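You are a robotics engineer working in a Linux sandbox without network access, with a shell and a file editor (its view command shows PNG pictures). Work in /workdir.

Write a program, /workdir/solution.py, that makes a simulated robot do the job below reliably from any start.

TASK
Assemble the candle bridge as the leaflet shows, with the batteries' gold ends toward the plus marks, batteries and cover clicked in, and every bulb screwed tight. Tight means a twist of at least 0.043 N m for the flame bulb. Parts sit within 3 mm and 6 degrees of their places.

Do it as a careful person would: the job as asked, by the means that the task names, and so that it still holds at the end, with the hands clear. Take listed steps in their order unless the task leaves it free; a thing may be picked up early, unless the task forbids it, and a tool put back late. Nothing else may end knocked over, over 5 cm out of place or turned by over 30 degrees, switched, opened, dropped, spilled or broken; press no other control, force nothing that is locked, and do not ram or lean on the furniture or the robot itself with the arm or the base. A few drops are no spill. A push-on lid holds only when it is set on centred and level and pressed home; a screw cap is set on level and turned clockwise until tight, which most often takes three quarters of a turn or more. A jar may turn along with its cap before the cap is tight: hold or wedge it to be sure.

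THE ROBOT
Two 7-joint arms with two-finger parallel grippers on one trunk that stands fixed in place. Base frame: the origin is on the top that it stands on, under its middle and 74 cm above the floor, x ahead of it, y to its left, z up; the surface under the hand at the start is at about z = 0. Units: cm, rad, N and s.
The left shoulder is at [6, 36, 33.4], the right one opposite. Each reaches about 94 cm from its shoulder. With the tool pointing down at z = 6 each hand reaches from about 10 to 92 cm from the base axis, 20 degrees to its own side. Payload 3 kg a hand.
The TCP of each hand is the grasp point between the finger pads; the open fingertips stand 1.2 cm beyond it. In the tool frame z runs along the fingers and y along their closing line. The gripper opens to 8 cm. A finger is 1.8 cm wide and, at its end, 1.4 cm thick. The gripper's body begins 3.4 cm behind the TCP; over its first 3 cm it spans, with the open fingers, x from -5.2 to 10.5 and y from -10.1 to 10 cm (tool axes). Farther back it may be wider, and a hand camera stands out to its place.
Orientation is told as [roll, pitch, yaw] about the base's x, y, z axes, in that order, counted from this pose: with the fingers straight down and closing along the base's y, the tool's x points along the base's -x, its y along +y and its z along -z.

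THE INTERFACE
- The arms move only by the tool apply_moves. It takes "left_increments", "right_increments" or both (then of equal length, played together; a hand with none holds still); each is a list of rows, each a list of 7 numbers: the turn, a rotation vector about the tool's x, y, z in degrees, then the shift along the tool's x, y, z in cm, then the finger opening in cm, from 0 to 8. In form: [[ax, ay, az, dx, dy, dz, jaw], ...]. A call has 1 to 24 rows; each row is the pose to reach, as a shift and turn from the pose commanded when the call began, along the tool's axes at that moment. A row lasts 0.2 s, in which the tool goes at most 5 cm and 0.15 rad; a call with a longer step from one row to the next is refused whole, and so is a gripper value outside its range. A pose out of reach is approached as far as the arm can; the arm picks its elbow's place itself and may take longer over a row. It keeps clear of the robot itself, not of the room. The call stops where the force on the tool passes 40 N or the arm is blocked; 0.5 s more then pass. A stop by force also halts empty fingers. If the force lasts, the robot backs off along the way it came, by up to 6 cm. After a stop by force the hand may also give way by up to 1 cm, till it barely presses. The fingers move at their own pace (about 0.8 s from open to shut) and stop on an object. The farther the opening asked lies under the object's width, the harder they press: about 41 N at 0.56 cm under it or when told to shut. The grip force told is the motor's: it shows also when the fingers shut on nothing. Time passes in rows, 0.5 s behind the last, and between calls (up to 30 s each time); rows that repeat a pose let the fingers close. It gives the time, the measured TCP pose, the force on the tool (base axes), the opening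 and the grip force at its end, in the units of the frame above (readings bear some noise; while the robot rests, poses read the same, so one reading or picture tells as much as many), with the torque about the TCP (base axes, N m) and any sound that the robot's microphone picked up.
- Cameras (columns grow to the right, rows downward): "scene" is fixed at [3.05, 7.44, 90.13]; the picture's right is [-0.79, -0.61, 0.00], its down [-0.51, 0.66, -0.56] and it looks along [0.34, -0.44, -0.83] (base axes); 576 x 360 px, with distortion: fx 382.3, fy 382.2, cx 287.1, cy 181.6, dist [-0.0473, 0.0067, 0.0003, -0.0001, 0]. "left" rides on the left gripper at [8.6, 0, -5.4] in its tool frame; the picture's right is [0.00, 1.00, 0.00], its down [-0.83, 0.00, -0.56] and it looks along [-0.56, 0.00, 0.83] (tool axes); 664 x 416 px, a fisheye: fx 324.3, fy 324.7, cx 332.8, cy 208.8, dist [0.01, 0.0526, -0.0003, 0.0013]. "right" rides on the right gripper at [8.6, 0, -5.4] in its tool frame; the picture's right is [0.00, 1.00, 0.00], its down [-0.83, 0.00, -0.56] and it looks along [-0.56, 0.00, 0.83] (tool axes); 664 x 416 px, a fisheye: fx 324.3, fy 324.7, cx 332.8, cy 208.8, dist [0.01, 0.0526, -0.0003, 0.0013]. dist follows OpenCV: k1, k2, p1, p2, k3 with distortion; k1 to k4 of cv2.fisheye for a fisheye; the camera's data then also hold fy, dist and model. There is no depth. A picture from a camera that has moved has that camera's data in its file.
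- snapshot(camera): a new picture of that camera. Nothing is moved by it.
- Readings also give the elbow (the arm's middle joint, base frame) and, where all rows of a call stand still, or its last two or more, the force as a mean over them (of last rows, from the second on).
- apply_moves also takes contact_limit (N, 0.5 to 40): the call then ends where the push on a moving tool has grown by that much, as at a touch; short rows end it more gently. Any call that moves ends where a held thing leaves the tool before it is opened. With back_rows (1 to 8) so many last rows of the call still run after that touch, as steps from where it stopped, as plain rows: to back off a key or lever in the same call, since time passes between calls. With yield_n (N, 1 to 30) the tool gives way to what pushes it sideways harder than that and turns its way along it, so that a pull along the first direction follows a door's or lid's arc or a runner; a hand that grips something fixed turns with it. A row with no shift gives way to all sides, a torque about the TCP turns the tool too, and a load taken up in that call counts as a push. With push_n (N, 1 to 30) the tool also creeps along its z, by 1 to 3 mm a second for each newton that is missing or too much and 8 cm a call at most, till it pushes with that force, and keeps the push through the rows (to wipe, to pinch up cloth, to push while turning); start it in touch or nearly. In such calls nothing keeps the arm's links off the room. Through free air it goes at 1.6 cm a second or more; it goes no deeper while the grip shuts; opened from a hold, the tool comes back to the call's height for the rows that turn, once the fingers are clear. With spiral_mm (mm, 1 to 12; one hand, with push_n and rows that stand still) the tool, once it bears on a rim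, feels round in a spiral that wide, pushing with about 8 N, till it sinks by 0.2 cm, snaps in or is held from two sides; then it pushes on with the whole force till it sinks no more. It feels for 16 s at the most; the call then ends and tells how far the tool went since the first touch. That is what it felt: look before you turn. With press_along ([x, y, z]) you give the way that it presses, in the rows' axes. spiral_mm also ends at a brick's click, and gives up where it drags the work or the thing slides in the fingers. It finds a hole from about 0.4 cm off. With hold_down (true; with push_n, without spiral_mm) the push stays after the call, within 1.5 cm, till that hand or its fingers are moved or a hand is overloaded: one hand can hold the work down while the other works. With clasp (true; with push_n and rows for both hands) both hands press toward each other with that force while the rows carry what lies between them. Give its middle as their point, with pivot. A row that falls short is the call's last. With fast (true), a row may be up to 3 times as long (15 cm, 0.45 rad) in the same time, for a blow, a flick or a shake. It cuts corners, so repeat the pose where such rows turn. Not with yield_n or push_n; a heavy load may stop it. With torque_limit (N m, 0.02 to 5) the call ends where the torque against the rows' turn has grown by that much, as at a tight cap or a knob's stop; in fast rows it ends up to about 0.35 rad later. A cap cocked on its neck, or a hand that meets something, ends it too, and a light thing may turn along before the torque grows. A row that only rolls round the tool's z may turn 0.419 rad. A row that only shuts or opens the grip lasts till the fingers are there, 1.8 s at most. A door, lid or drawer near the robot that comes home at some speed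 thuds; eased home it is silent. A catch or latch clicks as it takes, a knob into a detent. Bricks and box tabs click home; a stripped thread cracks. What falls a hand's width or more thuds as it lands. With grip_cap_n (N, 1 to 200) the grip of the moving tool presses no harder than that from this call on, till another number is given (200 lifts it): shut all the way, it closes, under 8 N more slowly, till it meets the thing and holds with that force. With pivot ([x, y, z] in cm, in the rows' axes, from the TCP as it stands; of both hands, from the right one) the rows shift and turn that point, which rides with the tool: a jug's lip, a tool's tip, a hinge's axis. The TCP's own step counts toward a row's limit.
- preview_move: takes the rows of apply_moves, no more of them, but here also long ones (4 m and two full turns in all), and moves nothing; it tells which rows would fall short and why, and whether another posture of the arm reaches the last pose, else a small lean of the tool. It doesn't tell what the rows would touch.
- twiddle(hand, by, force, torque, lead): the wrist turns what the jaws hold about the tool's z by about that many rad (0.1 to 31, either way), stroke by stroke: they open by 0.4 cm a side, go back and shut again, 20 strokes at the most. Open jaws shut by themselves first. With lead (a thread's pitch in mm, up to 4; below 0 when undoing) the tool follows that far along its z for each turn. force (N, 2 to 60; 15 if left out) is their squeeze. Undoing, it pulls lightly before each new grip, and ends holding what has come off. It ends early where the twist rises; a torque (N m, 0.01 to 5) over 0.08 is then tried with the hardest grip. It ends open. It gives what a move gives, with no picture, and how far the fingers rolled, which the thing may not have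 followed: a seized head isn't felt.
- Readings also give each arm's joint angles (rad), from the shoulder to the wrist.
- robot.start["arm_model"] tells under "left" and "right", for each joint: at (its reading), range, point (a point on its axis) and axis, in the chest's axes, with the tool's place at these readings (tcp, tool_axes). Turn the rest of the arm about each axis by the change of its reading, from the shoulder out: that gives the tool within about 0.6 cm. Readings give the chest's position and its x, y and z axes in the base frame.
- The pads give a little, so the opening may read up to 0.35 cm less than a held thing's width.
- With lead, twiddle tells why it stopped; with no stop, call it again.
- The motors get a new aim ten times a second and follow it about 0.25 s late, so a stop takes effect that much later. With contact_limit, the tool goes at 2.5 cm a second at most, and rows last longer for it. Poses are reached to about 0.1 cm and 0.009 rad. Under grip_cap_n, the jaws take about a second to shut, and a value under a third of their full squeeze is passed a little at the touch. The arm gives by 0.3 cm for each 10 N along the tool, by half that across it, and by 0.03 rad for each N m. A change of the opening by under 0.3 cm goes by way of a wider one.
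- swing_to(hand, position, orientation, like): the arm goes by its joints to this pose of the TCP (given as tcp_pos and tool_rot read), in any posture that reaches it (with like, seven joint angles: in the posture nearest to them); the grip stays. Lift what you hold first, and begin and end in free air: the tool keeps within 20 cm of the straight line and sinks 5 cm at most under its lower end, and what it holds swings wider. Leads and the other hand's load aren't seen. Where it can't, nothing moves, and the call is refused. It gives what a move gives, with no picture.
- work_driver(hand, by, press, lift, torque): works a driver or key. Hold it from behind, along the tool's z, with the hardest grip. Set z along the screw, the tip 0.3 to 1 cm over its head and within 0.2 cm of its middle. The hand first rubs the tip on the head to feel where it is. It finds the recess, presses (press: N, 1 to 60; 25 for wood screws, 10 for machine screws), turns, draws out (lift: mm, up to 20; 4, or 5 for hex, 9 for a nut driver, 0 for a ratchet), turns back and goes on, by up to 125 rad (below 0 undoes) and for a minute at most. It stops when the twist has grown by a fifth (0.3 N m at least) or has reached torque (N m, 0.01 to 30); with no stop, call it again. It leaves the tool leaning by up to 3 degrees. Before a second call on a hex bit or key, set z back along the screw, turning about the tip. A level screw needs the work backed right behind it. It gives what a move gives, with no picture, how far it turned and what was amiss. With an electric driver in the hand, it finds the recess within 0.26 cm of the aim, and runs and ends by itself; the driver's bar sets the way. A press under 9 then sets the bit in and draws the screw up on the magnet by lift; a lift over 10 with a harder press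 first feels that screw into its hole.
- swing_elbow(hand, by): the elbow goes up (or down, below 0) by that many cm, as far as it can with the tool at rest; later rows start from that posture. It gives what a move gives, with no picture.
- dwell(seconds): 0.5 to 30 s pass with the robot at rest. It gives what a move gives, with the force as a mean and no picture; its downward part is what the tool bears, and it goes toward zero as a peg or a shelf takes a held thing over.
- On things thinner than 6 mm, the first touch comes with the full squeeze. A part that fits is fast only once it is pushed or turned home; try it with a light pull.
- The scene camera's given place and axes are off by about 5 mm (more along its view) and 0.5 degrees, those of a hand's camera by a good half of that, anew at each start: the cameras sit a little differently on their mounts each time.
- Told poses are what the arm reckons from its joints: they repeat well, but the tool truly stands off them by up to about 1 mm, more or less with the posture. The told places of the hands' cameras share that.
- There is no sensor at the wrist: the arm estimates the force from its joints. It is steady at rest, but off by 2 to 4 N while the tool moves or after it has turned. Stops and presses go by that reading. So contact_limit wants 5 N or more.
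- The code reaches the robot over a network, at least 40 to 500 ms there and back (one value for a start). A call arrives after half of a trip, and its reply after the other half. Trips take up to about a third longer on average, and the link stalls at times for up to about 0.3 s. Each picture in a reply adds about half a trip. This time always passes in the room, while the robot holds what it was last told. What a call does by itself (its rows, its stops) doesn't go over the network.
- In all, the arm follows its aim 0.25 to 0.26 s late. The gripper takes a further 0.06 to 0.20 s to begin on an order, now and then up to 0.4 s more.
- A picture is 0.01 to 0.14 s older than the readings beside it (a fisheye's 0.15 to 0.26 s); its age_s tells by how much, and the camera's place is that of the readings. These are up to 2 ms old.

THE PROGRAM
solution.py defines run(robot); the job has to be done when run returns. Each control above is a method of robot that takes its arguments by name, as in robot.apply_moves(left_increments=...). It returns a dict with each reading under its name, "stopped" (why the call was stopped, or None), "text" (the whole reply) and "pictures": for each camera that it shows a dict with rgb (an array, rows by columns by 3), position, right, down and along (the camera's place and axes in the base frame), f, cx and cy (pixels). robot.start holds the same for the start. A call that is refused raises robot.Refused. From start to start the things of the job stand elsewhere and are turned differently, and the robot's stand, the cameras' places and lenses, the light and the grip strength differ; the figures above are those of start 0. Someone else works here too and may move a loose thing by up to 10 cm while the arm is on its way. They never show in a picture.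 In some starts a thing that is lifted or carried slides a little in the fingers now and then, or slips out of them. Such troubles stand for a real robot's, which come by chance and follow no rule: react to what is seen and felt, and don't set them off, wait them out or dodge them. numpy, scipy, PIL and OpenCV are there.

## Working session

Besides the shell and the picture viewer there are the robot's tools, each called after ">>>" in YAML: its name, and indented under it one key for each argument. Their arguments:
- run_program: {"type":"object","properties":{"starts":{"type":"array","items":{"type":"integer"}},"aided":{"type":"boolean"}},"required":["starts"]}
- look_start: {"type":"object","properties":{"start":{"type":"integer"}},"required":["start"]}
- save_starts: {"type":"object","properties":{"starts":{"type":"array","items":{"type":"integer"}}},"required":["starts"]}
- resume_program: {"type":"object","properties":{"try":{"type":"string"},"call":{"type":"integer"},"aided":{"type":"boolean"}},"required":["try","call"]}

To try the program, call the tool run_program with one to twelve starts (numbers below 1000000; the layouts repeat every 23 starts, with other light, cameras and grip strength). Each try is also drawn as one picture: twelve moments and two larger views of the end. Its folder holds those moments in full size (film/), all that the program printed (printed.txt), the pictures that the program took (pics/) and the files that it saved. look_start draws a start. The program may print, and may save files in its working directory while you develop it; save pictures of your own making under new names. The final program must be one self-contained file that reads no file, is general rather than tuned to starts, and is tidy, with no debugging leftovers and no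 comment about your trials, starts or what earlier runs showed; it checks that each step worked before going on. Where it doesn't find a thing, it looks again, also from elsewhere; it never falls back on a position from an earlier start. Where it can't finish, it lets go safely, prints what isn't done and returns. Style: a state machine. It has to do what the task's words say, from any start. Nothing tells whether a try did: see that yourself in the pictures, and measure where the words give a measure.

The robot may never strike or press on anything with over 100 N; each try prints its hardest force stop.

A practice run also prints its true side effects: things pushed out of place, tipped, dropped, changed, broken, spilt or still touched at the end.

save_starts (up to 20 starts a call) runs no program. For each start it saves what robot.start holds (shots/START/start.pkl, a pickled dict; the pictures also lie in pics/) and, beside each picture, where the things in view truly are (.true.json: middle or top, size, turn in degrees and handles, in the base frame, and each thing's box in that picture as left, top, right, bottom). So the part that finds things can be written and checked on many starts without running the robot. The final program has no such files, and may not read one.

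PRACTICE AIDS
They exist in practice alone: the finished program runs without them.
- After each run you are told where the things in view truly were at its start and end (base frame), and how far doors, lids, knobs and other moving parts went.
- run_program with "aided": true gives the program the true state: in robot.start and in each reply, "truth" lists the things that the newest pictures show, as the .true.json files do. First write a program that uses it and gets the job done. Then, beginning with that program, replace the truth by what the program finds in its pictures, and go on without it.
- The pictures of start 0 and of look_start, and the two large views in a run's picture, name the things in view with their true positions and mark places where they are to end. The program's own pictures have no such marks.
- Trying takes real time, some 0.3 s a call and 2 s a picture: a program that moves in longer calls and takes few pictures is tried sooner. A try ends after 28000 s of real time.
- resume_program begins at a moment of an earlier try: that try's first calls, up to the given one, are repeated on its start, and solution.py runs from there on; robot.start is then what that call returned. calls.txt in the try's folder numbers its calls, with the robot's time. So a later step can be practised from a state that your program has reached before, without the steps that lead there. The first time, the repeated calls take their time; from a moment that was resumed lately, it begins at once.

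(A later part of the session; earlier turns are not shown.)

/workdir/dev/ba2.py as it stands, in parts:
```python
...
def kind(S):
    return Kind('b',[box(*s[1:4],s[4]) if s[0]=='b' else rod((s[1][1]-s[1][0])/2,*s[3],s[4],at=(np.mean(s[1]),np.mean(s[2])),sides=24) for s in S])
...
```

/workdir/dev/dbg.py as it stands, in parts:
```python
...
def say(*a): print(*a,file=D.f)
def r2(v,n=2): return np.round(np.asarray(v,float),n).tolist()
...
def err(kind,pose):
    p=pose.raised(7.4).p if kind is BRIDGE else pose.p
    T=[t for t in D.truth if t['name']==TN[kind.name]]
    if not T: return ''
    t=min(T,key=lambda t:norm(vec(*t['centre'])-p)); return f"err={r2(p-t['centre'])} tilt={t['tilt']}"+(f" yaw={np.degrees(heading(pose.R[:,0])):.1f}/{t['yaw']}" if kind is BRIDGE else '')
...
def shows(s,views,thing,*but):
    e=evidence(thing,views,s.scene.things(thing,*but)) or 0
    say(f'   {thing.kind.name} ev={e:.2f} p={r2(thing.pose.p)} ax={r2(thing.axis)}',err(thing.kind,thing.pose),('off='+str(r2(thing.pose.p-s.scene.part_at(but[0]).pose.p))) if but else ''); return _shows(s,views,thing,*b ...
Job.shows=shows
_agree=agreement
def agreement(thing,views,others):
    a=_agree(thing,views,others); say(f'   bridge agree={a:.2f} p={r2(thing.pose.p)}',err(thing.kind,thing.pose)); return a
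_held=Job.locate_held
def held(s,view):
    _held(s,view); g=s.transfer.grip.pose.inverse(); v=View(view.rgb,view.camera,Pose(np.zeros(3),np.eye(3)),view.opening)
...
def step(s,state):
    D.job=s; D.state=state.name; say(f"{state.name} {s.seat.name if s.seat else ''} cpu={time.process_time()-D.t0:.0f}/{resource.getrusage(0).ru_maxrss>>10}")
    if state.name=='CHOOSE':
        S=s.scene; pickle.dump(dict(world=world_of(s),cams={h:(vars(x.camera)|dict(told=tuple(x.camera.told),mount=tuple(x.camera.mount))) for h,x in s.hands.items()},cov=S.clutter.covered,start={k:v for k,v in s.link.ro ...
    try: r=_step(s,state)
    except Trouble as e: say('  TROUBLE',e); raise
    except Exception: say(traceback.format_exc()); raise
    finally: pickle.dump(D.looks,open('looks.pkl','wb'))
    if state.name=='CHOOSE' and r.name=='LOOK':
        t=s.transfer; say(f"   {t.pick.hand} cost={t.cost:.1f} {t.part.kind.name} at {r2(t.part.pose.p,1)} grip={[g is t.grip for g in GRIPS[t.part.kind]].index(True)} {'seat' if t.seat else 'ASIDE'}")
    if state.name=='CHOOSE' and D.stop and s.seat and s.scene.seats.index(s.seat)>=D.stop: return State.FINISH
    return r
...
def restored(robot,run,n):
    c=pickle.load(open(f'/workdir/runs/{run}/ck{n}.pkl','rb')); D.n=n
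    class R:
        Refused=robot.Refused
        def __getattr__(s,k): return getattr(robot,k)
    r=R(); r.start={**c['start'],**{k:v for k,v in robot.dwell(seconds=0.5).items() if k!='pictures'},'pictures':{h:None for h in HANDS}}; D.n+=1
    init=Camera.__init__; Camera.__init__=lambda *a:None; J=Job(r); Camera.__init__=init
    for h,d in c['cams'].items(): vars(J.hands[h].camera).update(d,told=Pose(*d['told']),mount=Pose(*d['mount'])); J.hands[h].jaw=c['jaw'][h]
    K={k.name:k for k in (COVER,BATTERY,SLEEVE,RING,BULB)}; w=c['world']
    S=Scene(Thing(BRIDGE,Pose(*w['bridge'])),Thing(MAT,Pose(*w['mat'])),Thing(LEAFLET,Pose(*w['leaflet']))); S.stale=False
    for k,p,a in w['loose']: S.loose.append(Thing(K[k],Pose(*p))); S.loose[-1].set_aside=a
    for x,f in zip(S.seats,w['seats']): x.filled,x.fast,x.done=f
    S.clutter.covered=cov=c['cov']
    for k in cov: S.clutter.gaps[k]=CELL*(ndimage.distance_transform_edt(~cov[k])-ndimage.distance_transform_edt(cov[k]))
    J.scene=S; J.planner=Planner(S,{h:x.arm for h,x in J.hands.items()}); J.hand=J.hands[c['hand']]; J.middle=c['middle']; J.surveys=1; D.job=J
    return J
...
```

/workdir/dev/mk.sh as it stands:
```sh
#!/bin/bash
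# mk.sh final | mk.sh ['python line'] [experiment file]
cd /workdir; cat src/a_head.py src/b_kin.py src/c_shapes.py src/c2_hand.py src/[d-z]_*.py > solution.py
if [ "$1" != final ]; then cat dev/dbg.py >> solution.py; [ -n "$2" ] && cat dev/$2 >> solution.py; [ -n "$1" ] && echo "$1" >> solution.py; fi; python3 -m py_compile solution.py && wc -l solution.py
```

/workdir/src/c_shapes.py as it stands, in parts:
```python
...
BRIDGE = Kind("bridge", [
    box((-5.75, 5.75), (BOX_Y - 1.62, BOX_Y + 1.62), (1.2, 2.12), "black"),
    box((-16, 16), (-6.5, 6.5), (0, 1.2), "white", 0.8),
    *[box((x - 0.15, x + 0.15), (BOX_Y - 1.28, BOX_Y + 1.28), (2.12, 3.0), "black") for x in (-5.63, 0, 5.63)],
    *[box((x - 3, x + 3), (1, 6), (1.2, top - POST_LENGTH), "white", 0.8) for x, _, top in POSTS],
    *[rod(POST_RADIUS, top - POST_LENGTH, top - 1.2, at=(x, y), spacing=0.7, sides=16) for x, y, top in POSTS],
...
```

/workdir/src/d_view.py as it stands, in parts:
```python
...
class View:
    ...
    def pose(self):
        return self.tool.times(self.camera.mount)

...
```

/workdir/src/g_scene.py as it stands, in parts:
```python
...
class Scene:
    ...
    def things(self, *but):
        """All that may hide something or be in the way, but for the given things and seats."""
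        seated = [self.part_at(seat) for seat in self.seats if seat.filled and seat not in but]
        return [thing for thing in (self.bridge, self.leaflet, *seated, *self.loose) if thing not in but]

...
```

```bash
cd /workdir && cat src/j_job.py
```

```text
# ---------------------------------------------------------------- the job

SEEN = 0.2
# Where else to try a part that sits up on the rim of its seat: along the camera's view and across it.
SECOND_TRIES = [(0, 0), (0, 0), (0.2, 0), (-0.2, 0), (0, 0.2), (0, -0.2)]
MOST_SURVEYS, MOST_TROUBLES = 5, 30   # surveys for one seat, troubles in all

State = enum.Enum("State", "SURVEY CHOOSE SHIFT LOOK PICK CARRY ALIGN INSERT RELEASE CHECK PRESS SCREW RECOVER FINISH END")


def survey_poses(middle, number):
    """Hands and poses from which the cameras see the workplace; they differ from one survey to the next."""
    shift = vec(np.sin(2.4 * number), np.cos(2.4 * number)) * (3, 7) * (number > 0)
    for x, z, pitch, offsets in ((55, 40, 0.3, (40, 14, -14, -40)), (33, 42, 0.58, (-38, -13, 13, 38))):
        for offset in offsets:
            place = vec(x, middle + offset) + shift
            name = "left" if place[1] > (-12 if offset == max(offsets) else 0) else "right"
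            yield name, Pose(vec(*place, z), tool_axes(np.clip(heading(place - BASES[name]), -0.7, 0.7), pitch))


def near(place, radius):
    return lambda places: norm((places - place)[..., :2]) < radius


class Job:
    """The state machine: each state is a method that does one step and names the next state."""

    def __init__(self, robot):
        self.link = Link(robot)
        self.hands = {name: Hand(self.link, name) for name in HANDS}
        self.hand = self.hands["left"]
        self.middle = np.mean([hand.pose.p[1] for hand in self.hands.values()])
        self.scene = self.planner = None
        self.seat = self.transfer = self.stance = None
        self.support = self.goal = None   # what the held part is to be laid on, and its pose in that thing's frame
        self.grasp = None                 # the held part's pose in the tool's frame, as gripped or after a slide
        self.height = None                # of the part over its seat, as last seen
        self.shifts_left = 3              # tries at dragging the bridge
        self.surveys = self.idle_surveys = self.troubles = self.misses = 0

    def run(self):
        state = State.SURVEY
        while state is not State.END:
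            try:
                state = self.step(state)
            except Trouble as trouble:
                print(f"{state.name.lower()}: {trouble}")
                self.troubles += 1
                state = State.CHOOSE if state is State.RECOVER and self.scene else State.RECOVER
            if self.troubles >= MOST_TROUBLES and state is not State.END:
                state = State.FINISH

    @property
    def held(self):
        return self.transfer and self.hands[self.transfer.pick.hand].held

    def step(self, state):
        return getattr(self, state.name.lower())()

    # ------------------------------------------------------------ moving

    def use(self, name):
        """Takes a hand into work, with the other one out of its way."""
        for other in HANDS:
            if other != name:
                self.park(other)
        self.hand = self.hands[name]

    def park(self, name):
        self.hand = self.hands[name]
        arm = self.hand.arm
        if np.abs(self.hand.q - arm.parked).max() > 0.25:
            self.travel(arm.pose(arm.parked), arm.parked)

    def travel(self, pose, q=None):
        hand = self.hand
        if q is None:
            (q,), (strain,) = hand.arm.easiest(*stacked([pose]))
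            if strain == np.inf:
                raise Trouble("no posture reaches that pose")
        points = [PALM_POINTS[hand.name], finger_points(hand.opening)]
        if hand.held:
            points.append(hand.held.pose.apply(hand.held.kind.hull))
        route = Route(self.planner, hand.name, hand.q, q, np.vstack(points)).find() if self.planner else [q]
        if not route:
            raise Trouble("no clear route")
        for posture in route[:-1]:
            hand.swing(posture)
        hand.swing(q, pose)

    def farthest(self, q, start, ends):
        """The first of the ends that the arm reaches straight from the start, and its posture there."""
        for end in ends:
            posture = self.planner.along(self.hand.name, q, start, end)
            if posture is not None:
                return end, posture
        return ends[-1], None

    def approach(self, stance, outposts):
        """Travels to the first of the outposts from which the hand can go straight on to the stance."""
        self.use(stance.hand)
        self.stance = stance
        self.travel(*self.farthest(stance.q, stance.pose, [*outposts, stance.before]))

    def withdraw(self, height):
        """Rises by that much, or as far as there is room."""
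        pose = self.hand.pose
        ends = [pose.raised(share * height) for share in (1, 0.8, 0.6, 0.4)]
        self.hand.play(line([pose, self.farthest(self.hand.q, pose, [*ends, pose.raised(2)])[0]], 2.0))

    # ------------------------------------------------------------ seeing

    def shows(self, views, thing, *but):
        """Faint colours will do where the edges are right."""
        others = self.scene.things(thing, *but)
        return (evidence(thing, views, others) or 0) > (0.09 if agreement(thing, views, others) > 0.6 else SEEN)

    def locate_bridge(self, views):
        """Fits the bridge anew; if it isn't about where it was, it is looked for round about."""
        bridge = self.scene.bridge
        for attempt in range(4):
            if attempt == 1:
                found = candidates(BRIDGE, views, [self.scene.leaflet], near(bridge.pose.p, 16), 3)
            if attempt and not found:
                break
            guess = found.pop(0) if attempt else Thing(BRIDGE, bridge.pose)
            before, bridge.pose = bridge.pose, guess.pose
            fit(bridge, views, (0.3, 0.3, 0.08, 0, 0, 0.015), self.scene.things(bridge), span=10)
            if agreement(bridge, views, self.scene.things(bridge)) > 0.48:
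                return
            bridge.pose = before
        self.scene.stale = True
        raise Trouble("the bridge is not to be seen at its place")

    def locate(self, part, views):
        """Fits a loose part anew; if it isn't about where it was, it is looked for round about."""
        others, place = self.scene.things(part), part.pose.p
        if refine(part, views, others) and self.shows(views[-1:], part):
            return True
        for found in find(part.kind, 1, views[-1:], others, near(place, 14), SEEN):
            part.pose = found.pose
            return True
        self.scene.loose.remove(part)
        self.scene.stale = True
        return False

    def locate_held(self, view):
        """Fits the part in the fingers, where it may have slid down or swung a little."""
        held = self.held
        if abs(self.hand.opening - self.transfer.grip.width) > 0.5:
            raise Trouble(f"the {held.kind.name} has left the fingers")
        part = Thing(held.kind, view.tool.times(self.grasp))
        fit(part, [View(view.rgb, view.camera, view.tool, view.opening)], (0.04, 0.04, 0.3, 0.02, 0.02, 0), span=10)
        held.pose = view.tool.inverse().times(part.pose)
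        if held.pose.gap(self.grasp)[0] > 0.2:
            self.grasp = held.pose

    def height_on_seat(self, part, views):
        """How high the views show the part over its seat; None unless it is squarely there."""
        seated = part.pose = self.scene.part_at(self.seat).pose
        fit(part, views, (0.1, 0.1, 0.4, 0.03, 0.03, 0.03), self.scene.things(self.seat), span=16)
        offset, askew = part.pose.p - seated.p, norm(to_rotvec(motion(part.kind, seated, part.pose).R))
        if self.shows(views, part, self.seat) and norm(offset[:2]) < 0.4 and askew < (0.1 if self.seat.fast else 0.2):
            return offset[2]

    # ------------------------------------------------------------ the states

    def survey(self):
        """Looks over the whole workplace and takes stock."""
        if self.idle_surveys == MOST_SURVEYS:
            return State.FINISH
        views, working = [], self.hand
        for name, pose in sorted(survey_poses(self.middle, self.surveys), key=lambda entry: entry[0] != working.name):
            with contextlib.suppress(Trouble):
                self.use(name)
                self.travel(pose)
                views.append(self.hand.look())
                self.hand.camera.tints.append(table_tint(views[-1].rgb))
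        self.surveys += 1
        self.idle_surveys += 1
        if self.scene:
            self.locate_bridge(views)
            self.seat.filled = self.seat.filled or self.shows(views, self.scene.part_at(self.seat))
        else:
            bridges = candidates(BRIDGE, views, [], lambda places: np.abs(places[:, 0] - 32) < 40) if views else []
            if not bridges:
                return State.SURVEY
            calibrate(views, bridges[0])
            mat = find_mat(views)
            self.scene = Scene(bridges[0], mat, find_leaflet(views, mat))
            self.planner = Planner(self.scene, {name: hand.arm for name, hand in self.hands.items()})
        self.scene.take_stock(views, self.held)
        return State.CHOOSE

    def choose(self):
        """Takes up the leaflet's next step, and plans how a part gets there."""
        self.stance = None
        self.seat = next((seat for seat in self.scene.seats if not seat.done), None)
        if not self.seat:
            return State.FINISH
        if self.scene.stale:
            return State.SURVEY
        if self.held:
            return State.CARRY
        if self.seat.filled:
            return State.CHECK
        if self.shifts_left and self.scene.way_out() is not None:
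            return State.SHIFT
        self.shifts_left = 0
        self.transfer = self.planner.next_transfer(self.seat)
        if not self.transfer:
            print(f"no way to the {self.seat.name} yet")
            self.planner.forgive()
            return State.SURVEY
        return State.LOOK

    def shift(self):
        """Drags the bridge by its middle post a little away from a base that leaves the hands too little room."""
        self.shifts_left -= 1
        bridge, by = self.scene.bridge, self.scene.way_out()
        stance = self.planner.over(self.scene.seats[-1], self.hand.name, -3.5, LEANS[:5], 3, 3, lambda tool: [(0, tool.shifted(by))])
        self.approach(stance, [stance.before.raised(3)])
        hand, planned = self.hand, bridge.pose
        hand.set_jaw(3)
        self.locate_bridge([hand.look()])
        start = bridge.pose.times(planned.inverse()).times(stance.pose)
        hand.move(start.raised(3))
        hand.move(start)
        hand.set_jaw(0, grip_cap_n=40)
        if abs(hand.opening - 2 * POST_RADIUS) > 0.4:
            raise Trouble("the fingers did not close on the post")
        self.shifts_left = 0
        hand.feel(start.shifted(by), 18)
        bridge.pose = bridge.pose.shifted((hand.pose.p - start.p) * (1, 1, 0))
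        hand.set_jaw(3)
        self.withdraw(7)
        self.locate_bridge([hand.look()])
        return State.CHOOSE

    def look(self):
        """Comes up to the part and measures it from close by."""
        part, grip, pick = self.transfer.part, self.transfer.grip, self.transfer.pick
        self.approach(pick, [pick.pose.backed(by) for by in (13, 10, 7)])
        self.hand.jaw, planned, views = grip.opening, part.pose, []
        for by in (7, 4):
            views.append(self.hand.look())
            if not self.locate(part, views):
                return State.CHOOSE
            tool = motion(part.kind, planned, part.pose).times(pick.pose)
            distance, angle = pick.pose.gap(tool)
            if distance > 1.5 or angle > 0.3 or not self.planner.has_room(pick.hand, tool, grip.opening, part):
                return State.CHOOSE
            self.stance = pick._replace(pose=tool)
            self.hand.move(tool.backed(by))
        return State.PICK

    def pick(self):
        """Closes the fingers on the part and lifts it."""
        hand, part, grip = self.hand, self.transfer.part, self.transfer.grip
        if hand.feel(self.stance.pose, 10) > 0.3:
            raise Trouble(f"the hand met something on its way to the {part.kind.name}")
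        hand.set_jaw(0, grip_cap_n=SQUEEZE[part.kind])
        if abs(hand.opening - grip.width) > 0.4:
            raise Trouble(f"the fingers closed to {hand.opening:.1f} cm at the {part.kind.name}")
        self.scene.loose.remove(part)
        error = hand.pose.inverse().times(self.stance.pose)
        self.grasp = grip.pose.inverse().nudged(np.hstack([error.p, to_rotvec(error.R)]) * (1, 0, 1, 0, 1, 0))
        hand.held = Thing(part.kind, self.grasp)
        self.withdraw(6)
        self.locate_held(hand.look())
        return State.CARRY

    def carry(self):
        """Brings the part over its place, in a stance that suits how it lies in the fingers."""
        self.use(self.transfer.pick.hand)
        self.stance = None
        stance, self.support, self.goal = self.planner.placing(self.transfer, self.held)
        self.approach(stance, [stance.before.raised(by) for by in (5, 3)])
        self.misses = 0
        return State.ALIGN

    def aim(self):
        """The tool's pose at which the part is to be let go."""
        return self.support.pose.times(self.goal).times(self.held.pose.inverse())

    def align(self):
        """Measures the part in the fingers and the bridge, from higher up and from just over the place."""
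        views, hover = [], norm(self.stance.before.p - self.stance.pose.p)
        for _ in range(2):
            views.append(self.hand.look())
            self.locate_held(views[-1])
            if self.support is self.scene.bridge:
                self.locate_bridge(views)
            distance, angle = self.aim().gap(self.stance.pose)
            if distance > 1.0 or angle > 0.12 or not self.planner.has_room(self.hand.name, self.aim(), self.hand.opening):
                self.troubles += 1
                return State.CARRY
            aside = self.aim().R[:, 1]
            along, across = SECOND_TRIES[self.misses]
            self.hand.move(self.aim().raised(hover).shifted(along * cross(aside, UP) + across * aside))
        return State.INSERT

    def insert(self):
        """Lowers the part by feel; if it sits up on a rim, it is tried again a little aside."""
        hand, start = self.hand, self.hand.pose
        end = start.at_height(self.aim().p[2])
        depth = start.p[2] - end.p[2]
        gentle = start.raised(-min(depth, 1.6))
        if hand.feel(gentle, 6, 0.2) < 0.15 and depth > 1.6:
            hand.feel(end, 8)
        if hand.pose.p[2] - end.p[2] < max(0.5 * (depth - 1), 0.2):
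            turning = self.support is self.scene.bridge and along_bulb(self.held.kind, self.held.pose.inverse())
            return State.SCREW if turning and self.free_stroke() else State.RELEASE
        hand.move(start)
        self.misses += 1
        if self.misses == len(SECOND_TRIES):
            raise Trouble(f"the {self.held.kind.name} does not go onto its place")
        return State.ALIGN

    def free_stroke(self):
        """The longest stroke that the hand has room for where it stands, or 0."""
        hand = self.hand
        ends = [end for _, end in strokes(hand.pose) if self.planner.along(hand.name, hand.q, hand.pose, end) is not None]
        return max((hand.pose.gap(end)[1] for end in ends), default=0)

    def release(self):
        """Lets go and rises; a part that was only set aside is measured where it lies."""
        part, self.hand.held = Thing(self.held.kind, self.hand.pose.times(self.held.pose)), None
        self.hand.set_jaw(self.hand.opening + 1.5 * SLACK)
        if self.support is self.scene.bridge:
            self.seat.filled = True
            self.withdraw(max(7, self.seat.entry + 1))
            return State.CHECK
        part.set_aside = self.transfer.part.set_aside + 1
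        self.scene.loose.append(part)
        self.withdraw(8)
        self.locate(part, [self.hand.look()])
        return State.CHOOSE

    def check(self):
        """Looks whether the part sits on its seat, if need be from two places, and what is left to do to it."""
        seat, part, views = self.seat, self.scene.part_at(self.seat), []
        for lift in (2, 7):
            if views or norm(self.hand.pose.p - part.pose.p) > 16:
                self.approach(self.planner.over(seat, self.hand.name, max(seat.entry, 6) + lift, LEANS[:7], 6, 0), [])
            views.append(self.hand.look())
            self.locate_bridge(views)
            self.height = self.height_on_seat(part, views)
            if self.height is not None and self.height < (0.45 if seat.fast else 1.2):
                if not seat.fast:
                    return State.SCREW if seat.kind is BULB else State.PRESS
                seat.done, self.idle_surveys, self.planner.caution = True, 0, 0.0
                print(f"done: {seat.name}")
                return State.CHOOSE
        print(f"the {seat.name} is not on its seat")
        seat.empty()
        self.scene.loose.append(part)
        self.locate(part, views)
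        return State.CHOOSE

    def press(self):
        """Presses a battery or the cover home with shut fingers."""
        top = (self.seat.kind.corners @ self.seat.pose.R[2]).max()
        stance = self.planner.over(self.seat, self.hand.name, top, LEANS[:5], 0, 2.5)
        self.approach(stance, [stance.before.raised(3)])
        hand = self.hand
        hand.set_jaw(0)
        self.link.heard = ""
        hand.move(stance.before)
        hand.feel(stance.pose.raised(-0.4), 16, 0.2)
        self.seat.fast = "snap" in self.link.heard or hand.pose.p[2] - stance.pose.p[2] < 0.2
        hand.move(stance.before)
        hand.jaw = 6.0
        self.withdraw(5)
        if not self.seat.fast:
            raise Trouble(f"the {self.seat.name} did not click in")
        return State.CHECK

    def screw(self):
        """Turns the bulb in, stroke by stroke, till two strokes in a row meet the twist of a tight one."""
        if not self.held:
            stance = self.planner.over(self.seat, self.hand.name, self.height - 1.0, SLIGHT_LEANS, 3.2, 3.4, strokes)
            self.approach(stance, [stance.before.raised(3)])
            self.hand.set_jaw(3.2)
            self.hand.move(stance.before)
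            self.hand.feel(stance.pose, 8)
        hand, pose, stroke, tight_strokes = self.hand, self.hand.pose, self.free_stroke() or min(STROKES), 0
        hand.held, self.seat.filled = None, True
        for _ in range(int(29 / stroke)):
            rolled, tight = hand.twist(stroke)
            tight_strokes = tight_strokes + 1 if tight else 0
            if tight_strokes == 2:
                self.seat.fast = True
                break
            pose = pose.raised(-0.1 * PITCH * rolled / (2 * np.pi))
            hand.move(pose)
        self.withdraw(7)
        if not self.seat.fast:
            raise Trouble(f"the {self.seat.name} does not get tight")
        return State.CHECK

    def recover(self):
        """Gets the hand clear after a trouble, and keeps from the stance in which it came."""
        hand, stance, self.stance = self.hand, self.stance, None
        if not self.scene:
            return State.SURVEY
        if stance:
            self.planner.shun(stance)
        self.link.call("dwell", seconds=0.5)
        if hand.held and abs(hand.opening - self.transfer.grip.width) > 0.5:
            hand.held, self.scene.stale = None, True
        if not hand.held:
            hand.set_jaw(max(hand.opening + GAP, 3))
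        if hand.pose.p[2] < 24:
            self.withdraw(8)
        return State.CHOOSE

    def finish(self):
        """Lets go of what is held, takes the hands away and tells what is not done."""
        if self.held:
            with contextlib.suppress(Trouble):
                self.approach(self.transfer.pick, [])
                self.hand.feel(self.transfer.pick.pose, 6)
                self.hand.held = None
                self.hand.set_jaw(self.transfer.grip.opening)
                self.withdraw(8)
        for name in HANDS:
            with contextlib.suppress(Trouble):
                self.park(name)
        left = [seat.name for seat in (self.scene.seats if self.scene else leaflet_steps()) if not seat.done]
        print("not done: " + ", ".join(left) if left else "the candle bridge is assembled")
        return State.END


def run(robot):
    Job(robot).run()
```

```bash
cd /workdir && python3 - <<'E'
import re
s=open('dev/dbg.py').read()
s=s.replace("""    a=_agree(thing,views,others); say(f'   bridge agree={a:.2f} p={r2(thing.pose.p)}',err(thing.kind,thing.pose)); return a""",
"""    a=_agree(thing,views,others)
    if thing.kind is BRIDGE: say(f'   bridge agree={a:.2f} p={r2(thing.pose.p)}',err(thing.kind,thing.pose))
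    return a""")
s=s.replace("""say(f'   {thing.kind.name} ev={e:.2f} p=""","""say(f'   {thing.kind.name} ev={e:.2f} ag={_agree(thing,views,s.scene.things(thing,*but)):.2f} p=""")
s=s.replace("hand=s.hand.name,middle=s.middle)","hand=s.hand.name,middle=s.middle,shifts=s.shifts_left)")
s=s.replace("J.middle=c['middle'];","J.middle=c['middle']; J.shifts_left=c.get('shifts',0);")
open('dev/dbg.py','w').write(s)
s=open('dev/st.py').read()
s=s.replace("""r'   (\\D+) ev=(\\S+) p='""","""r'   (\\D+) ev=(\\S+) (?:ag=\\S+ )?p='""")
open('dev/st.py','w').write(s)
E
dev/mk.sh && cat src/h_plan.py
```

```text
2118 solution.py


# ---------------------------------------------------------------- grips

SLIGHT_LEANS = (0, 0.08, -0.08, 0.16, -0.16)
LEANS = np.radians([0, 15, -15, 30, -30, 45, -45, 60, -60, 75, -75, 90, -90])
YAWS = np.radians(np.arange(0, 360, 15))
GAP = 1.0      # by so much the fingers stand wider than a part that they come to
SLACK = 0.4    # and at least by so much when they leave it
STROKES = {1.2: 0, 0.6: 1.0}   # rad by which the wrist may turn a bulb at a time, and how little that is liked


class Grip(namedtuple("Grip", "pose width cost aside askew", defaults=[0.0, 0.0])):
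    """The tool in the part's frame, the width that the fingers close on, and how little the grip is liked. Where
    room is short, the hand comes down `aside` from there or `askew`, and the closing fingers draw the part square."""

    @property
    def opening(self):
        return self.width + GAP + 2 * abs(self.aside)


def grip_at(point, axes, on_pad, width, cost=0.0):
    """The grip that lays a point (x, z) of the pads on a point of the part."""
    return Grip(Pose(vec(*point) - axes @ vec(on_pad[0], 0, on_pad[1]), axes), width, cost)


def side_grips(along, width, cost=0.0):
    """Grips across a round part: with the pads' middle, or with their end where the table is near."""
    return [*(grip_at((0, 0, along), tool_axes(0, lean), (0, 0.3), width, cost) for lean in LEANS[:9]),
            *(grip_at((0, 0, along), tool_axes(0, lean), (0.25 * np.sign(lean), 0.75), width, cost + 0.1) for lean in LEANS[5:])]


def end_grips(length):
    return [grip_at((0, 0, 0), turn(vec(1, 0, 0), side * np.pi / 2), (0, 0.85), length) for side in (1, -1)]


GRIPS = {
    BATTERY: [*end_grips(4.95), *side_grips(0, 2.5, 0.5), *side_grips(1.6, 2.5, 2.0)[3:], *side_grips(-1.6, 2.5, 2.0)[3:]],
    COVER: [*(grip_at((3.1, 0, 0.95), tool_axes(yaw), (0, 0.9), 4.0) for yaw in (0, np.pi)),
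            *(grip_at((x, 0, 0.95), tool_axes(yaw, lean), (0, 0.9), 4.0, 4.0)
              for x in (2.3, 3.1, 3.9) for yaw in (0, np.pi) for lean in (0, 0.12, -0.12) if lean or x != 3.1),
            *(grip_at((x, 0, 0.4), tool_axes(0, lean), (0, 0.3), 4.0, 0.5 + 0.1 * abs(x))
              for x in (0, 4.5, -4.5) for lean in LEANS[[0, 3, 4, 5]])],
    RING: [grip_at((0, 0, 0.25 * abs(lean)), tool_axes(0, lean), (np.clip(-1.2 * lean, -0.55, 0.55), 0.85), 3.8, abs(lean))
           for lean in LEANS[:7]],
    SLEEVE: [*side_grips(1.9, 2.2), *side_grips(0.6, 2.2, 0.3), *end_grips(5.8)],
    BULB: [grip_at((0, 0, -0.1), TOOL_DOWN, (0, 0.3), 1.95), *side_grips(-0.1, 1.95, 1.5)[1:]],
}
for flat, askew in ((RING, 0), (BATTERY, 0), (COVER, 0), (COVER, 0.3)):
    GRIPS[flat] += [grip._replace(cost=grip.cost + 1.5 + 3 * askew, aside=side, askew=side * askew)
                    for grip in GRIPS[flat] if grip.width > 3 and grip.cost < 4 and not grip.aside for side in (1, -1)]


def alike(kind, pose, spins=24):
    """All the poses in which a part would lie as it does in this one."""
    if not kind.is_round:
        return [pose, pose.rolled(np.pi)]
    poses = []
    for z in (pose.R[:, 2], -pose.R[:, 2])[:1 + (kind in (RING, SLEEVE))]:
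        y = unit(cross(z, UP if abs(z[2]) < 0.7 else vec(1, 0, 0)))
        poses += [Pose(pose.p, R) for R in np.column_stack([cross(y, z), y, z]) @ turn(UP, np.arange(spins) * 2 * np.pi / spins)]
    return poses


# ---------------------------------------------------------------- planning

class Trouble(Exception):
    """A step did not go as it should, or can't be done."""


# A hand's pose at its work, the pose from which it goes straight there, the one it goes on to, and a posture.
Stance = namedtuple("Stance", "cost hand pose before after q")
Transfer = namedtuple("Transfer", "cost part grip pick place goals seat", defaults=[None])


def tilt_cost(R):
    tilt = np.arccos(np.clip(-R[..., 2, 2], -1, 1))
    return np.where(tilt < 1.6, 1.5 * tilt ** 2, np.inf)


def crowding(clearance, wanted):
    cost = 2 * np.maximum(1 - clearance / wanted, 0) ** 2 + 6 * np.maximum(0.22 * wanted - clearance, 0) * (wanted > 1)
    return np.where(clearance > 0.08, cost, np.inf)


def placed(points, p, R):
    """The points of a hand at each of its poses."""
    return points @ np.swapaxes(R, 1, 2) + p[:, None]


def pick_choices(part, grip, spins):
    tool = grip.pose.times(Pose(vec(0, grip.aside, 0), turn(vec(1, 0, 0), grip.askew)))
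    tools = [pose.times(tool) for pose in alike(part.kind, part.pose, spins)]
    return [(0.0, tool, tool.backed(4), tool.raised(2)) for tool in tools]


def along_bulb(kind, tool):
    """Whether a tool, given in the part's frame, holds a bulb so that the wrist can turn it in."""
    return kind is BULB and tool.R[2, 2] < -0.998 and norm(tool.local(np.zeros(3))[:2]) < 0.15


def stay(tool):
    return [(0, tool)]


def strokes(tool):
    """A hand that leans to get within its reach turns a bulb in short strokes only."""
    lean = norm(tool.R[:2, 2])
    return [(cost + 12 * lean, tool.rolled(stroke)) for stroke, cost in STROKES.items() if stroke * lean < 0.11]


def place_choices(kind, goals, grip):
    """`goals` lists (cost, pose of the part, height from which it comes down)."""
    onward = strokes if along_bulb(kind, grip.pose) else stay
    return [(cost + extra, tool, tool.raised(height), after) for cost, goal, height in goals
            for tool in (pose.times(grip.pose) for pose in alike(kind, goal)) for extra, after in onward(tool)]


def spot_goals(kind, spot):
    """The ways to lay a part down at a spot on the table."""
    goals = []
    for axes in [LYING] if kind is BATTERY else stances(kind):
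        place = spot + (0.05 - (kind.corners @ axes[2]).min()) * UP
        yaws = np.arange(4) * np.pi / 4 if axes is LYING or kind is COVER else [0.0]
        goals += [(0.0, Pose(place, turn(UP, yaw) @ axes), 4.0) for yaw in yaws]
    return goals


class Planner:
    """Chooses grips, stances and routes that the arms reach and that keep clear of the scene."""

    def __init__(self, scene, arms):
        self.scene, self.arms = scene, arms
        for arm in arms.values():
            arm.park_toward(scene.bridge.pose.p)
        self.shunned = []    # stances in which there was trouble
        self.caution = 0.0   # room that the arms keep besides, after such troubles

    def shun(self, stance):
        self.shunned.append(stance)
        self.caution += 0.2

    def forgive(self):
        self.shunned, self.caution = [], 0.0

    def is_shunned(self, stance):
        return any(stance.hand == other.hand and norm(stance.pose.p - other.pose.p) < 0.5
                   and np.trace(stance.pose.R.T @ other.pose.R) > 2.96 for other in self.shunned)

    def arm_room(self, hand, q):
        """The least room that the arm has in each posture: from the scene, and from where the robot keeps it clear of itself."""
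        arm, other = self.arms[hand], self.arms[HANDS[hand == "left"]]
        middles, radii = arm.balls(q)
        column = arm.shoulder[2] / 2 * UP
        gaps = [self.scene.distance(middles, within=10), middles[..., 2], norm((middles - other.shoulder)[..., :2]) - 9,
                from_bar(middles, arm.shoulder - column, column) - 9]
        points = np.concatenate([middles, placed(PALM_POINTS[hand][:60], *arm.joints(q)[2:])], 1)
        bars = (from_bar(points, arm.shoulder, arm.shoulder_bar(q)[:, None]),
                from_bar(points, other.shoulder, other.shoulder_bar(other.parked)))
        shoulders = np.min(bars, 0) - 8.5 - np.append(radii, np.full(60, -0.6))
        return np.minimum((np.min(gaps, 0) - radii).min(1), shoulders.min(1)) - self.caution

    def effort(self, hand, q):
        return self.arms[hand].strain(q) + crowding(self.arm_room(hand, q), 3.0)

    def postures(self, hand, p, R):
        """The posture of least effort for each pose, and that effort: the easiest one, unless that is cramped."""
        q, strain = self.arms[hand].choices(p, R)
        rows, efforts = np.arange(len(p)), np.full(strain.shape, np.inf)
        easiest = rows, strain.argmin(1)
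        efforts[easiest] = strain[easiest] + crowding(self.arm_room(hand, q[easiest]), 3.0)
        rivals = (strain + 0.5 < efforts[easiest][:, None]) & (np.arange(strain.shape[1]) % 2 == 0)
        if rivals.any():
            efforts[rivals] = self.effort(hand, q[rivals])
        return q[rows, efforts.argmin(1)], efforts.min(1)

    def stances(self, choices, opening, but=None, hands=HANDS):
        """The workable ones among choices of (cost, pose, before, after), for any of the hands, the best first."""
        p, R = stacked([choice[1] for choice in choices])

        def crowded(costs, points, wanted):
            left, extra = np.isfinite(costs), np.zeros(len(costs))
            extra[left] = crowding(self.scene.clearance(placed(points, p[left], R[left]), but), wanted)
            return costs + extra

        shared, found = crowded(tilt_cost(R) + [choice[0] for choice in choices], finger_points(opening), 0.8), []
        for hand in hands:
            rough = np.where(np.isfinite(crowded(shared, PALM_POINTS[hand][:60], 1.5)), shared, np.inf)
            costs = crowded(rough, PALM_POINTS[hand], 1.5)
            left = np.flatnonzero(np.isfinite(costs))
            if len(left):
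                found += [Stance(costs[i] + effort, hand, *choices[i][1:], q)
                          for i, q, effort in zip(left, *self.postures(hand, p[left], R[left])) if effort < np.inf]
        return sorted(found, key=lambda stance: stance.cost)

    def along(self, hand, q, *poses):
        """The posture in which the arm ends if it goes straight through the poses from q; None if it can't."""
        steps = line(poses)
        track, through = self.arms[hand].follow(q, steps)
        palms = placed(PALM_POINTS[hand], *stacked(steps))
        if through and min(self.scene.clearance(palms).min(), self.arm_room(hand, track).min()) > 0:
            return track[-1]

    def best(self, stances):
        """The best of the stances from which the arm gets on to its poses before and after, in some posture;
        it is better still if it gets on farther straight."""
        chosen, least = None, np.inf
        for stance in itertools.filterfalse(self.is_shunned, stances):
            arm, way_in = self.arms[stance.hand], unit(stance.before.p - stance.pose.p)
            if stance.cost > least:
                break
            postures = np.array([stance.q, *arm.others(stance.pose)])
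            efforts = self.effort(stance.hand, postures)
            for q, cost in zip(postures, stance.cost + efforts - efforts[0]):
                if cost < least and all(self.reaches(stance, q, end) for end in (stance.before, stance.after)):
                    cost += 1.0 * (not self.reaches(stance, q, stance.before.shifted(5 * way_in)))
                    if cost < least:
                        chosen, least = stance._replace(q=q, cost=cost), cost - 0.2
        return chosen

    def reaches(self, stance, q, pose):
        return self.along(stance.hand, q, stance.pose, pose) is not None

    def transfer(self, parts, goals, hands=HANDS, spins=24):
        """The best way for one hand to take one of the parts to one of the goals, or None."""
        kind = parts[0].kind
        grips = GRIPS[kind]

        def least_tilt(poses):
            axes = np.array([pose.R for one in poses for pose in alike(kind, one)])
            return np.array([tilt_cost(axes @ grip.pose.R).min() for grip in grips])

        @functools.cache
        def options(number, part):
            grip = grips[number]
            if part:
                return self.stances(pick_choices(part, grip, spins), grip.opening, part, hands)
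            return self.stances(place_choices(kind, goals, grip), grip.width + SLACK, None, hands)

        @functools.cache
        def best(number, part, hand):
            return self.best(stance for stance in options(number, part) if stance.hand == hand)

        placing = least_tilt([goal for _, goal, _ in goals]) + [grip.cost for grip in grips]
        bounds = [(bound, number, part) for part in parts for number, bound in enumerate(placing + least_tilt([part.pose]))]
        chosen, least = None, np.inf
        for (bound, number, part), hand in itertools.product(sorted(bounds, key=lambda entry: entry[0]), hands):
            if bound < least and options(number, None):
                costs = [min((s.cost for s in options(number, at) if s.hand == hand), default=np.inf) for at in (part, None)]
                if grips[number].cost + sum(costs) < least and best(number, part, hand) and best(number, None, hand):
                    pick, place = best(number, part, hand), best(number, None, hand)
                    cost = grips[number].cost + pick.cost + place.cost
                    if cost < least:
                        chosen, least = Transfer(cost, part, grips[number], pick, place, goals), cost - 0.2
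        return chosen

    def seat_goals(self, seat):
        pose = self.scene.part_at(seat).pose
        return [(cost, pose.raised(drop), max(seat.entry - drop, 0) + 1) for drop, cost in seat.drops.items()]

    def set_aside(self, part, onward):
        """A transfer of the part to a free spot, from which it can go on to the goals `onward`, if there are any."""
        if not any(self.best(self.stances(pick_choices(part, grip, 72), grip.opening, part)) for grip in GRIPS[part.kind]):
            return None
        for spot in self.scene.free_spots(part):
            goals = spot_goals(part.kind, spot)
            transfer = self.transfer([part], goals) or self.transfer([part], goals, spins=72)
            if transfer:
                before, part.pose = part.pose, transfer.place.pose.times(transfer.grip.pose.inverse())
                goes_on = not onward or self.transfer([part], onward)
                part.pose = before
                if goes_on:
                    return transfer

    def next_transfer(self, seat):
        """The transfer that fills the seat, else one that prepares that, else None."""
        parts = [part for part in self.scene.loose if part.kind is seat.kind]
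        free = [part for part in parts if not self.scene.lying_on(part)]
        goals = self.seat_goals(seat)
        direct = free and self.transfer(free, goals)
        if not (direct and (direct.cost < 7 or direct.part.set_aside)):
            near = {other: None for part in parts for other in self.scene.in_the_way(part) if not direct}
            hiding = [other for other in self.scene.loose if other.foot > 0.6 and not parts]
            for part in (*free, *near, *hiding):
                transfer = part.set_aside < 2 and self.set_aside(part, part in free and goals)
                if transfer:
                    return transfer
        return direct and direct._replace(seat=seat)

    def placing(self, transfer, held):
        """The stance in which a held part is let go as planned, or else at a free spot; what it is laid on;
        and its pose there. The hand makes up for a slight swing of the part in the fingers only where it has room."""
        grips = [transfer.grip._replace(pose=held.pose.inverse(), cost=0)]
        if transfer.grip.pose.gap(grips[0].pose)[1] < 0.1:
            grips.append(transfer.grip._replace(pose=Pose(held.pose.p, transfer.grip.pose.R.T).inverse(), cost=1))
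        planned = (self.seat_goals(transfer.seat), self.scene.bridge) if transfer.seat else (transfer.goals, self.scene.mat)
        spots = ((spot_goals(held.kind, spot), self.scene.mat) for spot in self.scene.free_spots(transfer.part))
        for goals, support in (planned, *spots):
            choices = [(cost + grip.cost, *poses) for grip in grips for cost, *poses in place_choices(held.kind, goals, grip)]
            stance = self.best(self.stances(choices, transfer.grip.width + SLACK, None, [transfer.pick.hand]))
            if stance:
                return stance, support, support.pose.inverse().times(stance.pose.times(held.pose))
        raise Trouble(f"no place for the {held.kind.name}")

    def has_room(self, hand, tool, opening, but=None):
        return bool(self.stances([(0, tool, tool, tool)], opening, but, [hand]))

    def over(self, seat, hand, height, leans, opening, lead_in, onward=stay):
        """The best stance, by choice of the given hand, with the lowest edge of the fingertips so high over the
        middle of a seated part. `onward` tells the poses that the tool may go on to, with their costs."""
        point = self.scene.part_at(seat).pose.raised(height).p
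        yaws = heading(self.scene.bridge.pose.R[:, 0]) + YAWS
        tools = [grip_at(point, tool_axes(yaw, lean), (-0.9 * np.sign(lean), 1.2), 0).pose for yaw in yaws for lean in leans]
        choices = [(cost, tool, tool.raised(lead_in), after) for tool in tools for cost, after in onward(tool)]
        stances = self.stances(choices, opening, seat)
        stance = self.best(sorted((s._replace(cost=s.cost + 0.7 * (s.hand != hand)) for s in stances), key=lambda s: s.cost))
        if not stance:
            self.forgive()
            raise Trouble(f"no hand gets to the {seat.name}")
        return stance


class Route:
    """Finds postures through which an arm swings from one posture to another, with some points of its hand clear."""

    def __init__(self, planner, hand, start, goal, points):
        self.planner, self.hand, self.arm, self.points = planner, hand, planner.arms[hand], points
        self.ends = np.array([start, goal])
        self.random = np.random.default_rng(len(planner.shunned))

    def rooms(self, q):
        """The room of the hand, of the arm, and over parts that may have come to stand anywhere."""
        points = placed(self.points, *self.arm.joints(q)[2:])
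        arm = self.planner.arm_room(self.hand, q)
        return np.stack([self.planner.scene.clearance(points), arm, points[..., 2].min(1) - 6], 1)

    def no_tighter(self, postures, q):
        """Which of the postures leave as much room as q does, or enough."""
        rooms = self.rooms(np.vstack([q, postures]))
        return (rooms[1:] > np.minimum(rooms[0], 1.2) - 0.1).all(1) & np.isfinite(self.arm.strain(postures, 0.02)), rooms[1:]

    def passable(self, a, b, gain):
        """A swing may be tight only near ends that are; it has to gain so much room for each cm away from them."""
        count = max(norm(self.arm.pose(a).p - self.arm.pose(b).p) / 1.5, np.abs(a - b).max() / 0.1) + 3
        for way in (np.linspace(a, b, int(count / 4) + 3), np.linspace(a, b, int(count))):
            places, rooms = self.arm.joints(way)[2], self.rooms(way)
            eased = rooms[[0, -1]] - 0.15 + gain * norm(places[:, None] - places[[0, -1]])[..., None]
            if (rooms < np.minimum(1.8, eased.min(1))).any():
                return False
        return True

    def rise(self, q):
        """Steps straight up."""
        pose = self.arm.pose(q)
        track = self.arm.follow(q, line([pose, pose.at_height(max(30, pose.p[2]))], 4.0))[0]
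        return track[self.no_tighter(track, q)[0]]

    def climb(self, q):
        """Short steps by the joints toward the open space ahead of the shoulder."""
        chain = [q]
        for _ in range(18):
            here = chain[-1]
            tries = here + self.random.normal(size=(200, 7)) * self.random.uniform(0.02, 0.2, (200, 1))
            places = self.arm.joints(tries)[2]
            offsets = places - self.arm.shoulder
            cost = (np.abs(offsets[:, 2]) + 0.4 * np.abs(norm(offsets[:, :2]) - 42) + 0.1 * np.abs(offsets[:, 1])
                    + 3 * self.arm.strain(tries) + 2 * norm(tries - self.ends.mean(0))
                    + 3 * np.maximum(norm(places - self.arm.pose(here).p) - 4, 0))
            best = cost.argsort()[:50:2]
            free, rooms = self.no_tighter(tries[best], q)
            ranked = tries[best[free][np.argsort(cost[best[free]] - 2 * rooms[free, 0])]]
            chain += itertools.islice((there for there in ranked if self.passable(here, there, 0)), 1)
        return chain[1:]

    def crossing(self, a, b):
        """The postures, if any, by way of which the arm gets from a to b; None if there are none."""
        if self.passable(a, b, 0.15):
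            return []
        tries = (a + b) / 2 + self.random.normal(size=(100, 7)) * np.linspace(0.05, 0.7, 100)[:, None]
        roomy = tries[(self.rooms(tries) > 1.8).all(1) & np.isfinite(self.arm.strain(tries))]
        return next(([q] for q in roomy if self.passable(a, q, 0.15) and self.passable(q, b, 0.15)), None)

    def cut_short(self, q, chain):
        """The chain of postures after q without those that can be left out; None if it is barred."""
        for number in reversed(range(len(chain))):
            if self.passable(q, chain[number], 0.15 if number else 0):
                rest = self.cut_short(chain[number], chain[number + 1:]) if number + 1 < len(chain) else []
                return None if rest is None else [chain[number], *rest]

    def find(self):
        start, goal = self.ends
        if self.passable(start, goal, 0.15):
            return [goal]
        for ascent in (self.rise, self.climb, self.climb, self.climb):
            up, down = [start, *ascent(start)], [goal, *ascent(goal)]
            crossing = self.crossing(up[-1], down[-1])
            route = crossing is not None and self.cut_short(start, [*up[1:], *crossing, *down[::-1]])
            if route:
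                return route
```

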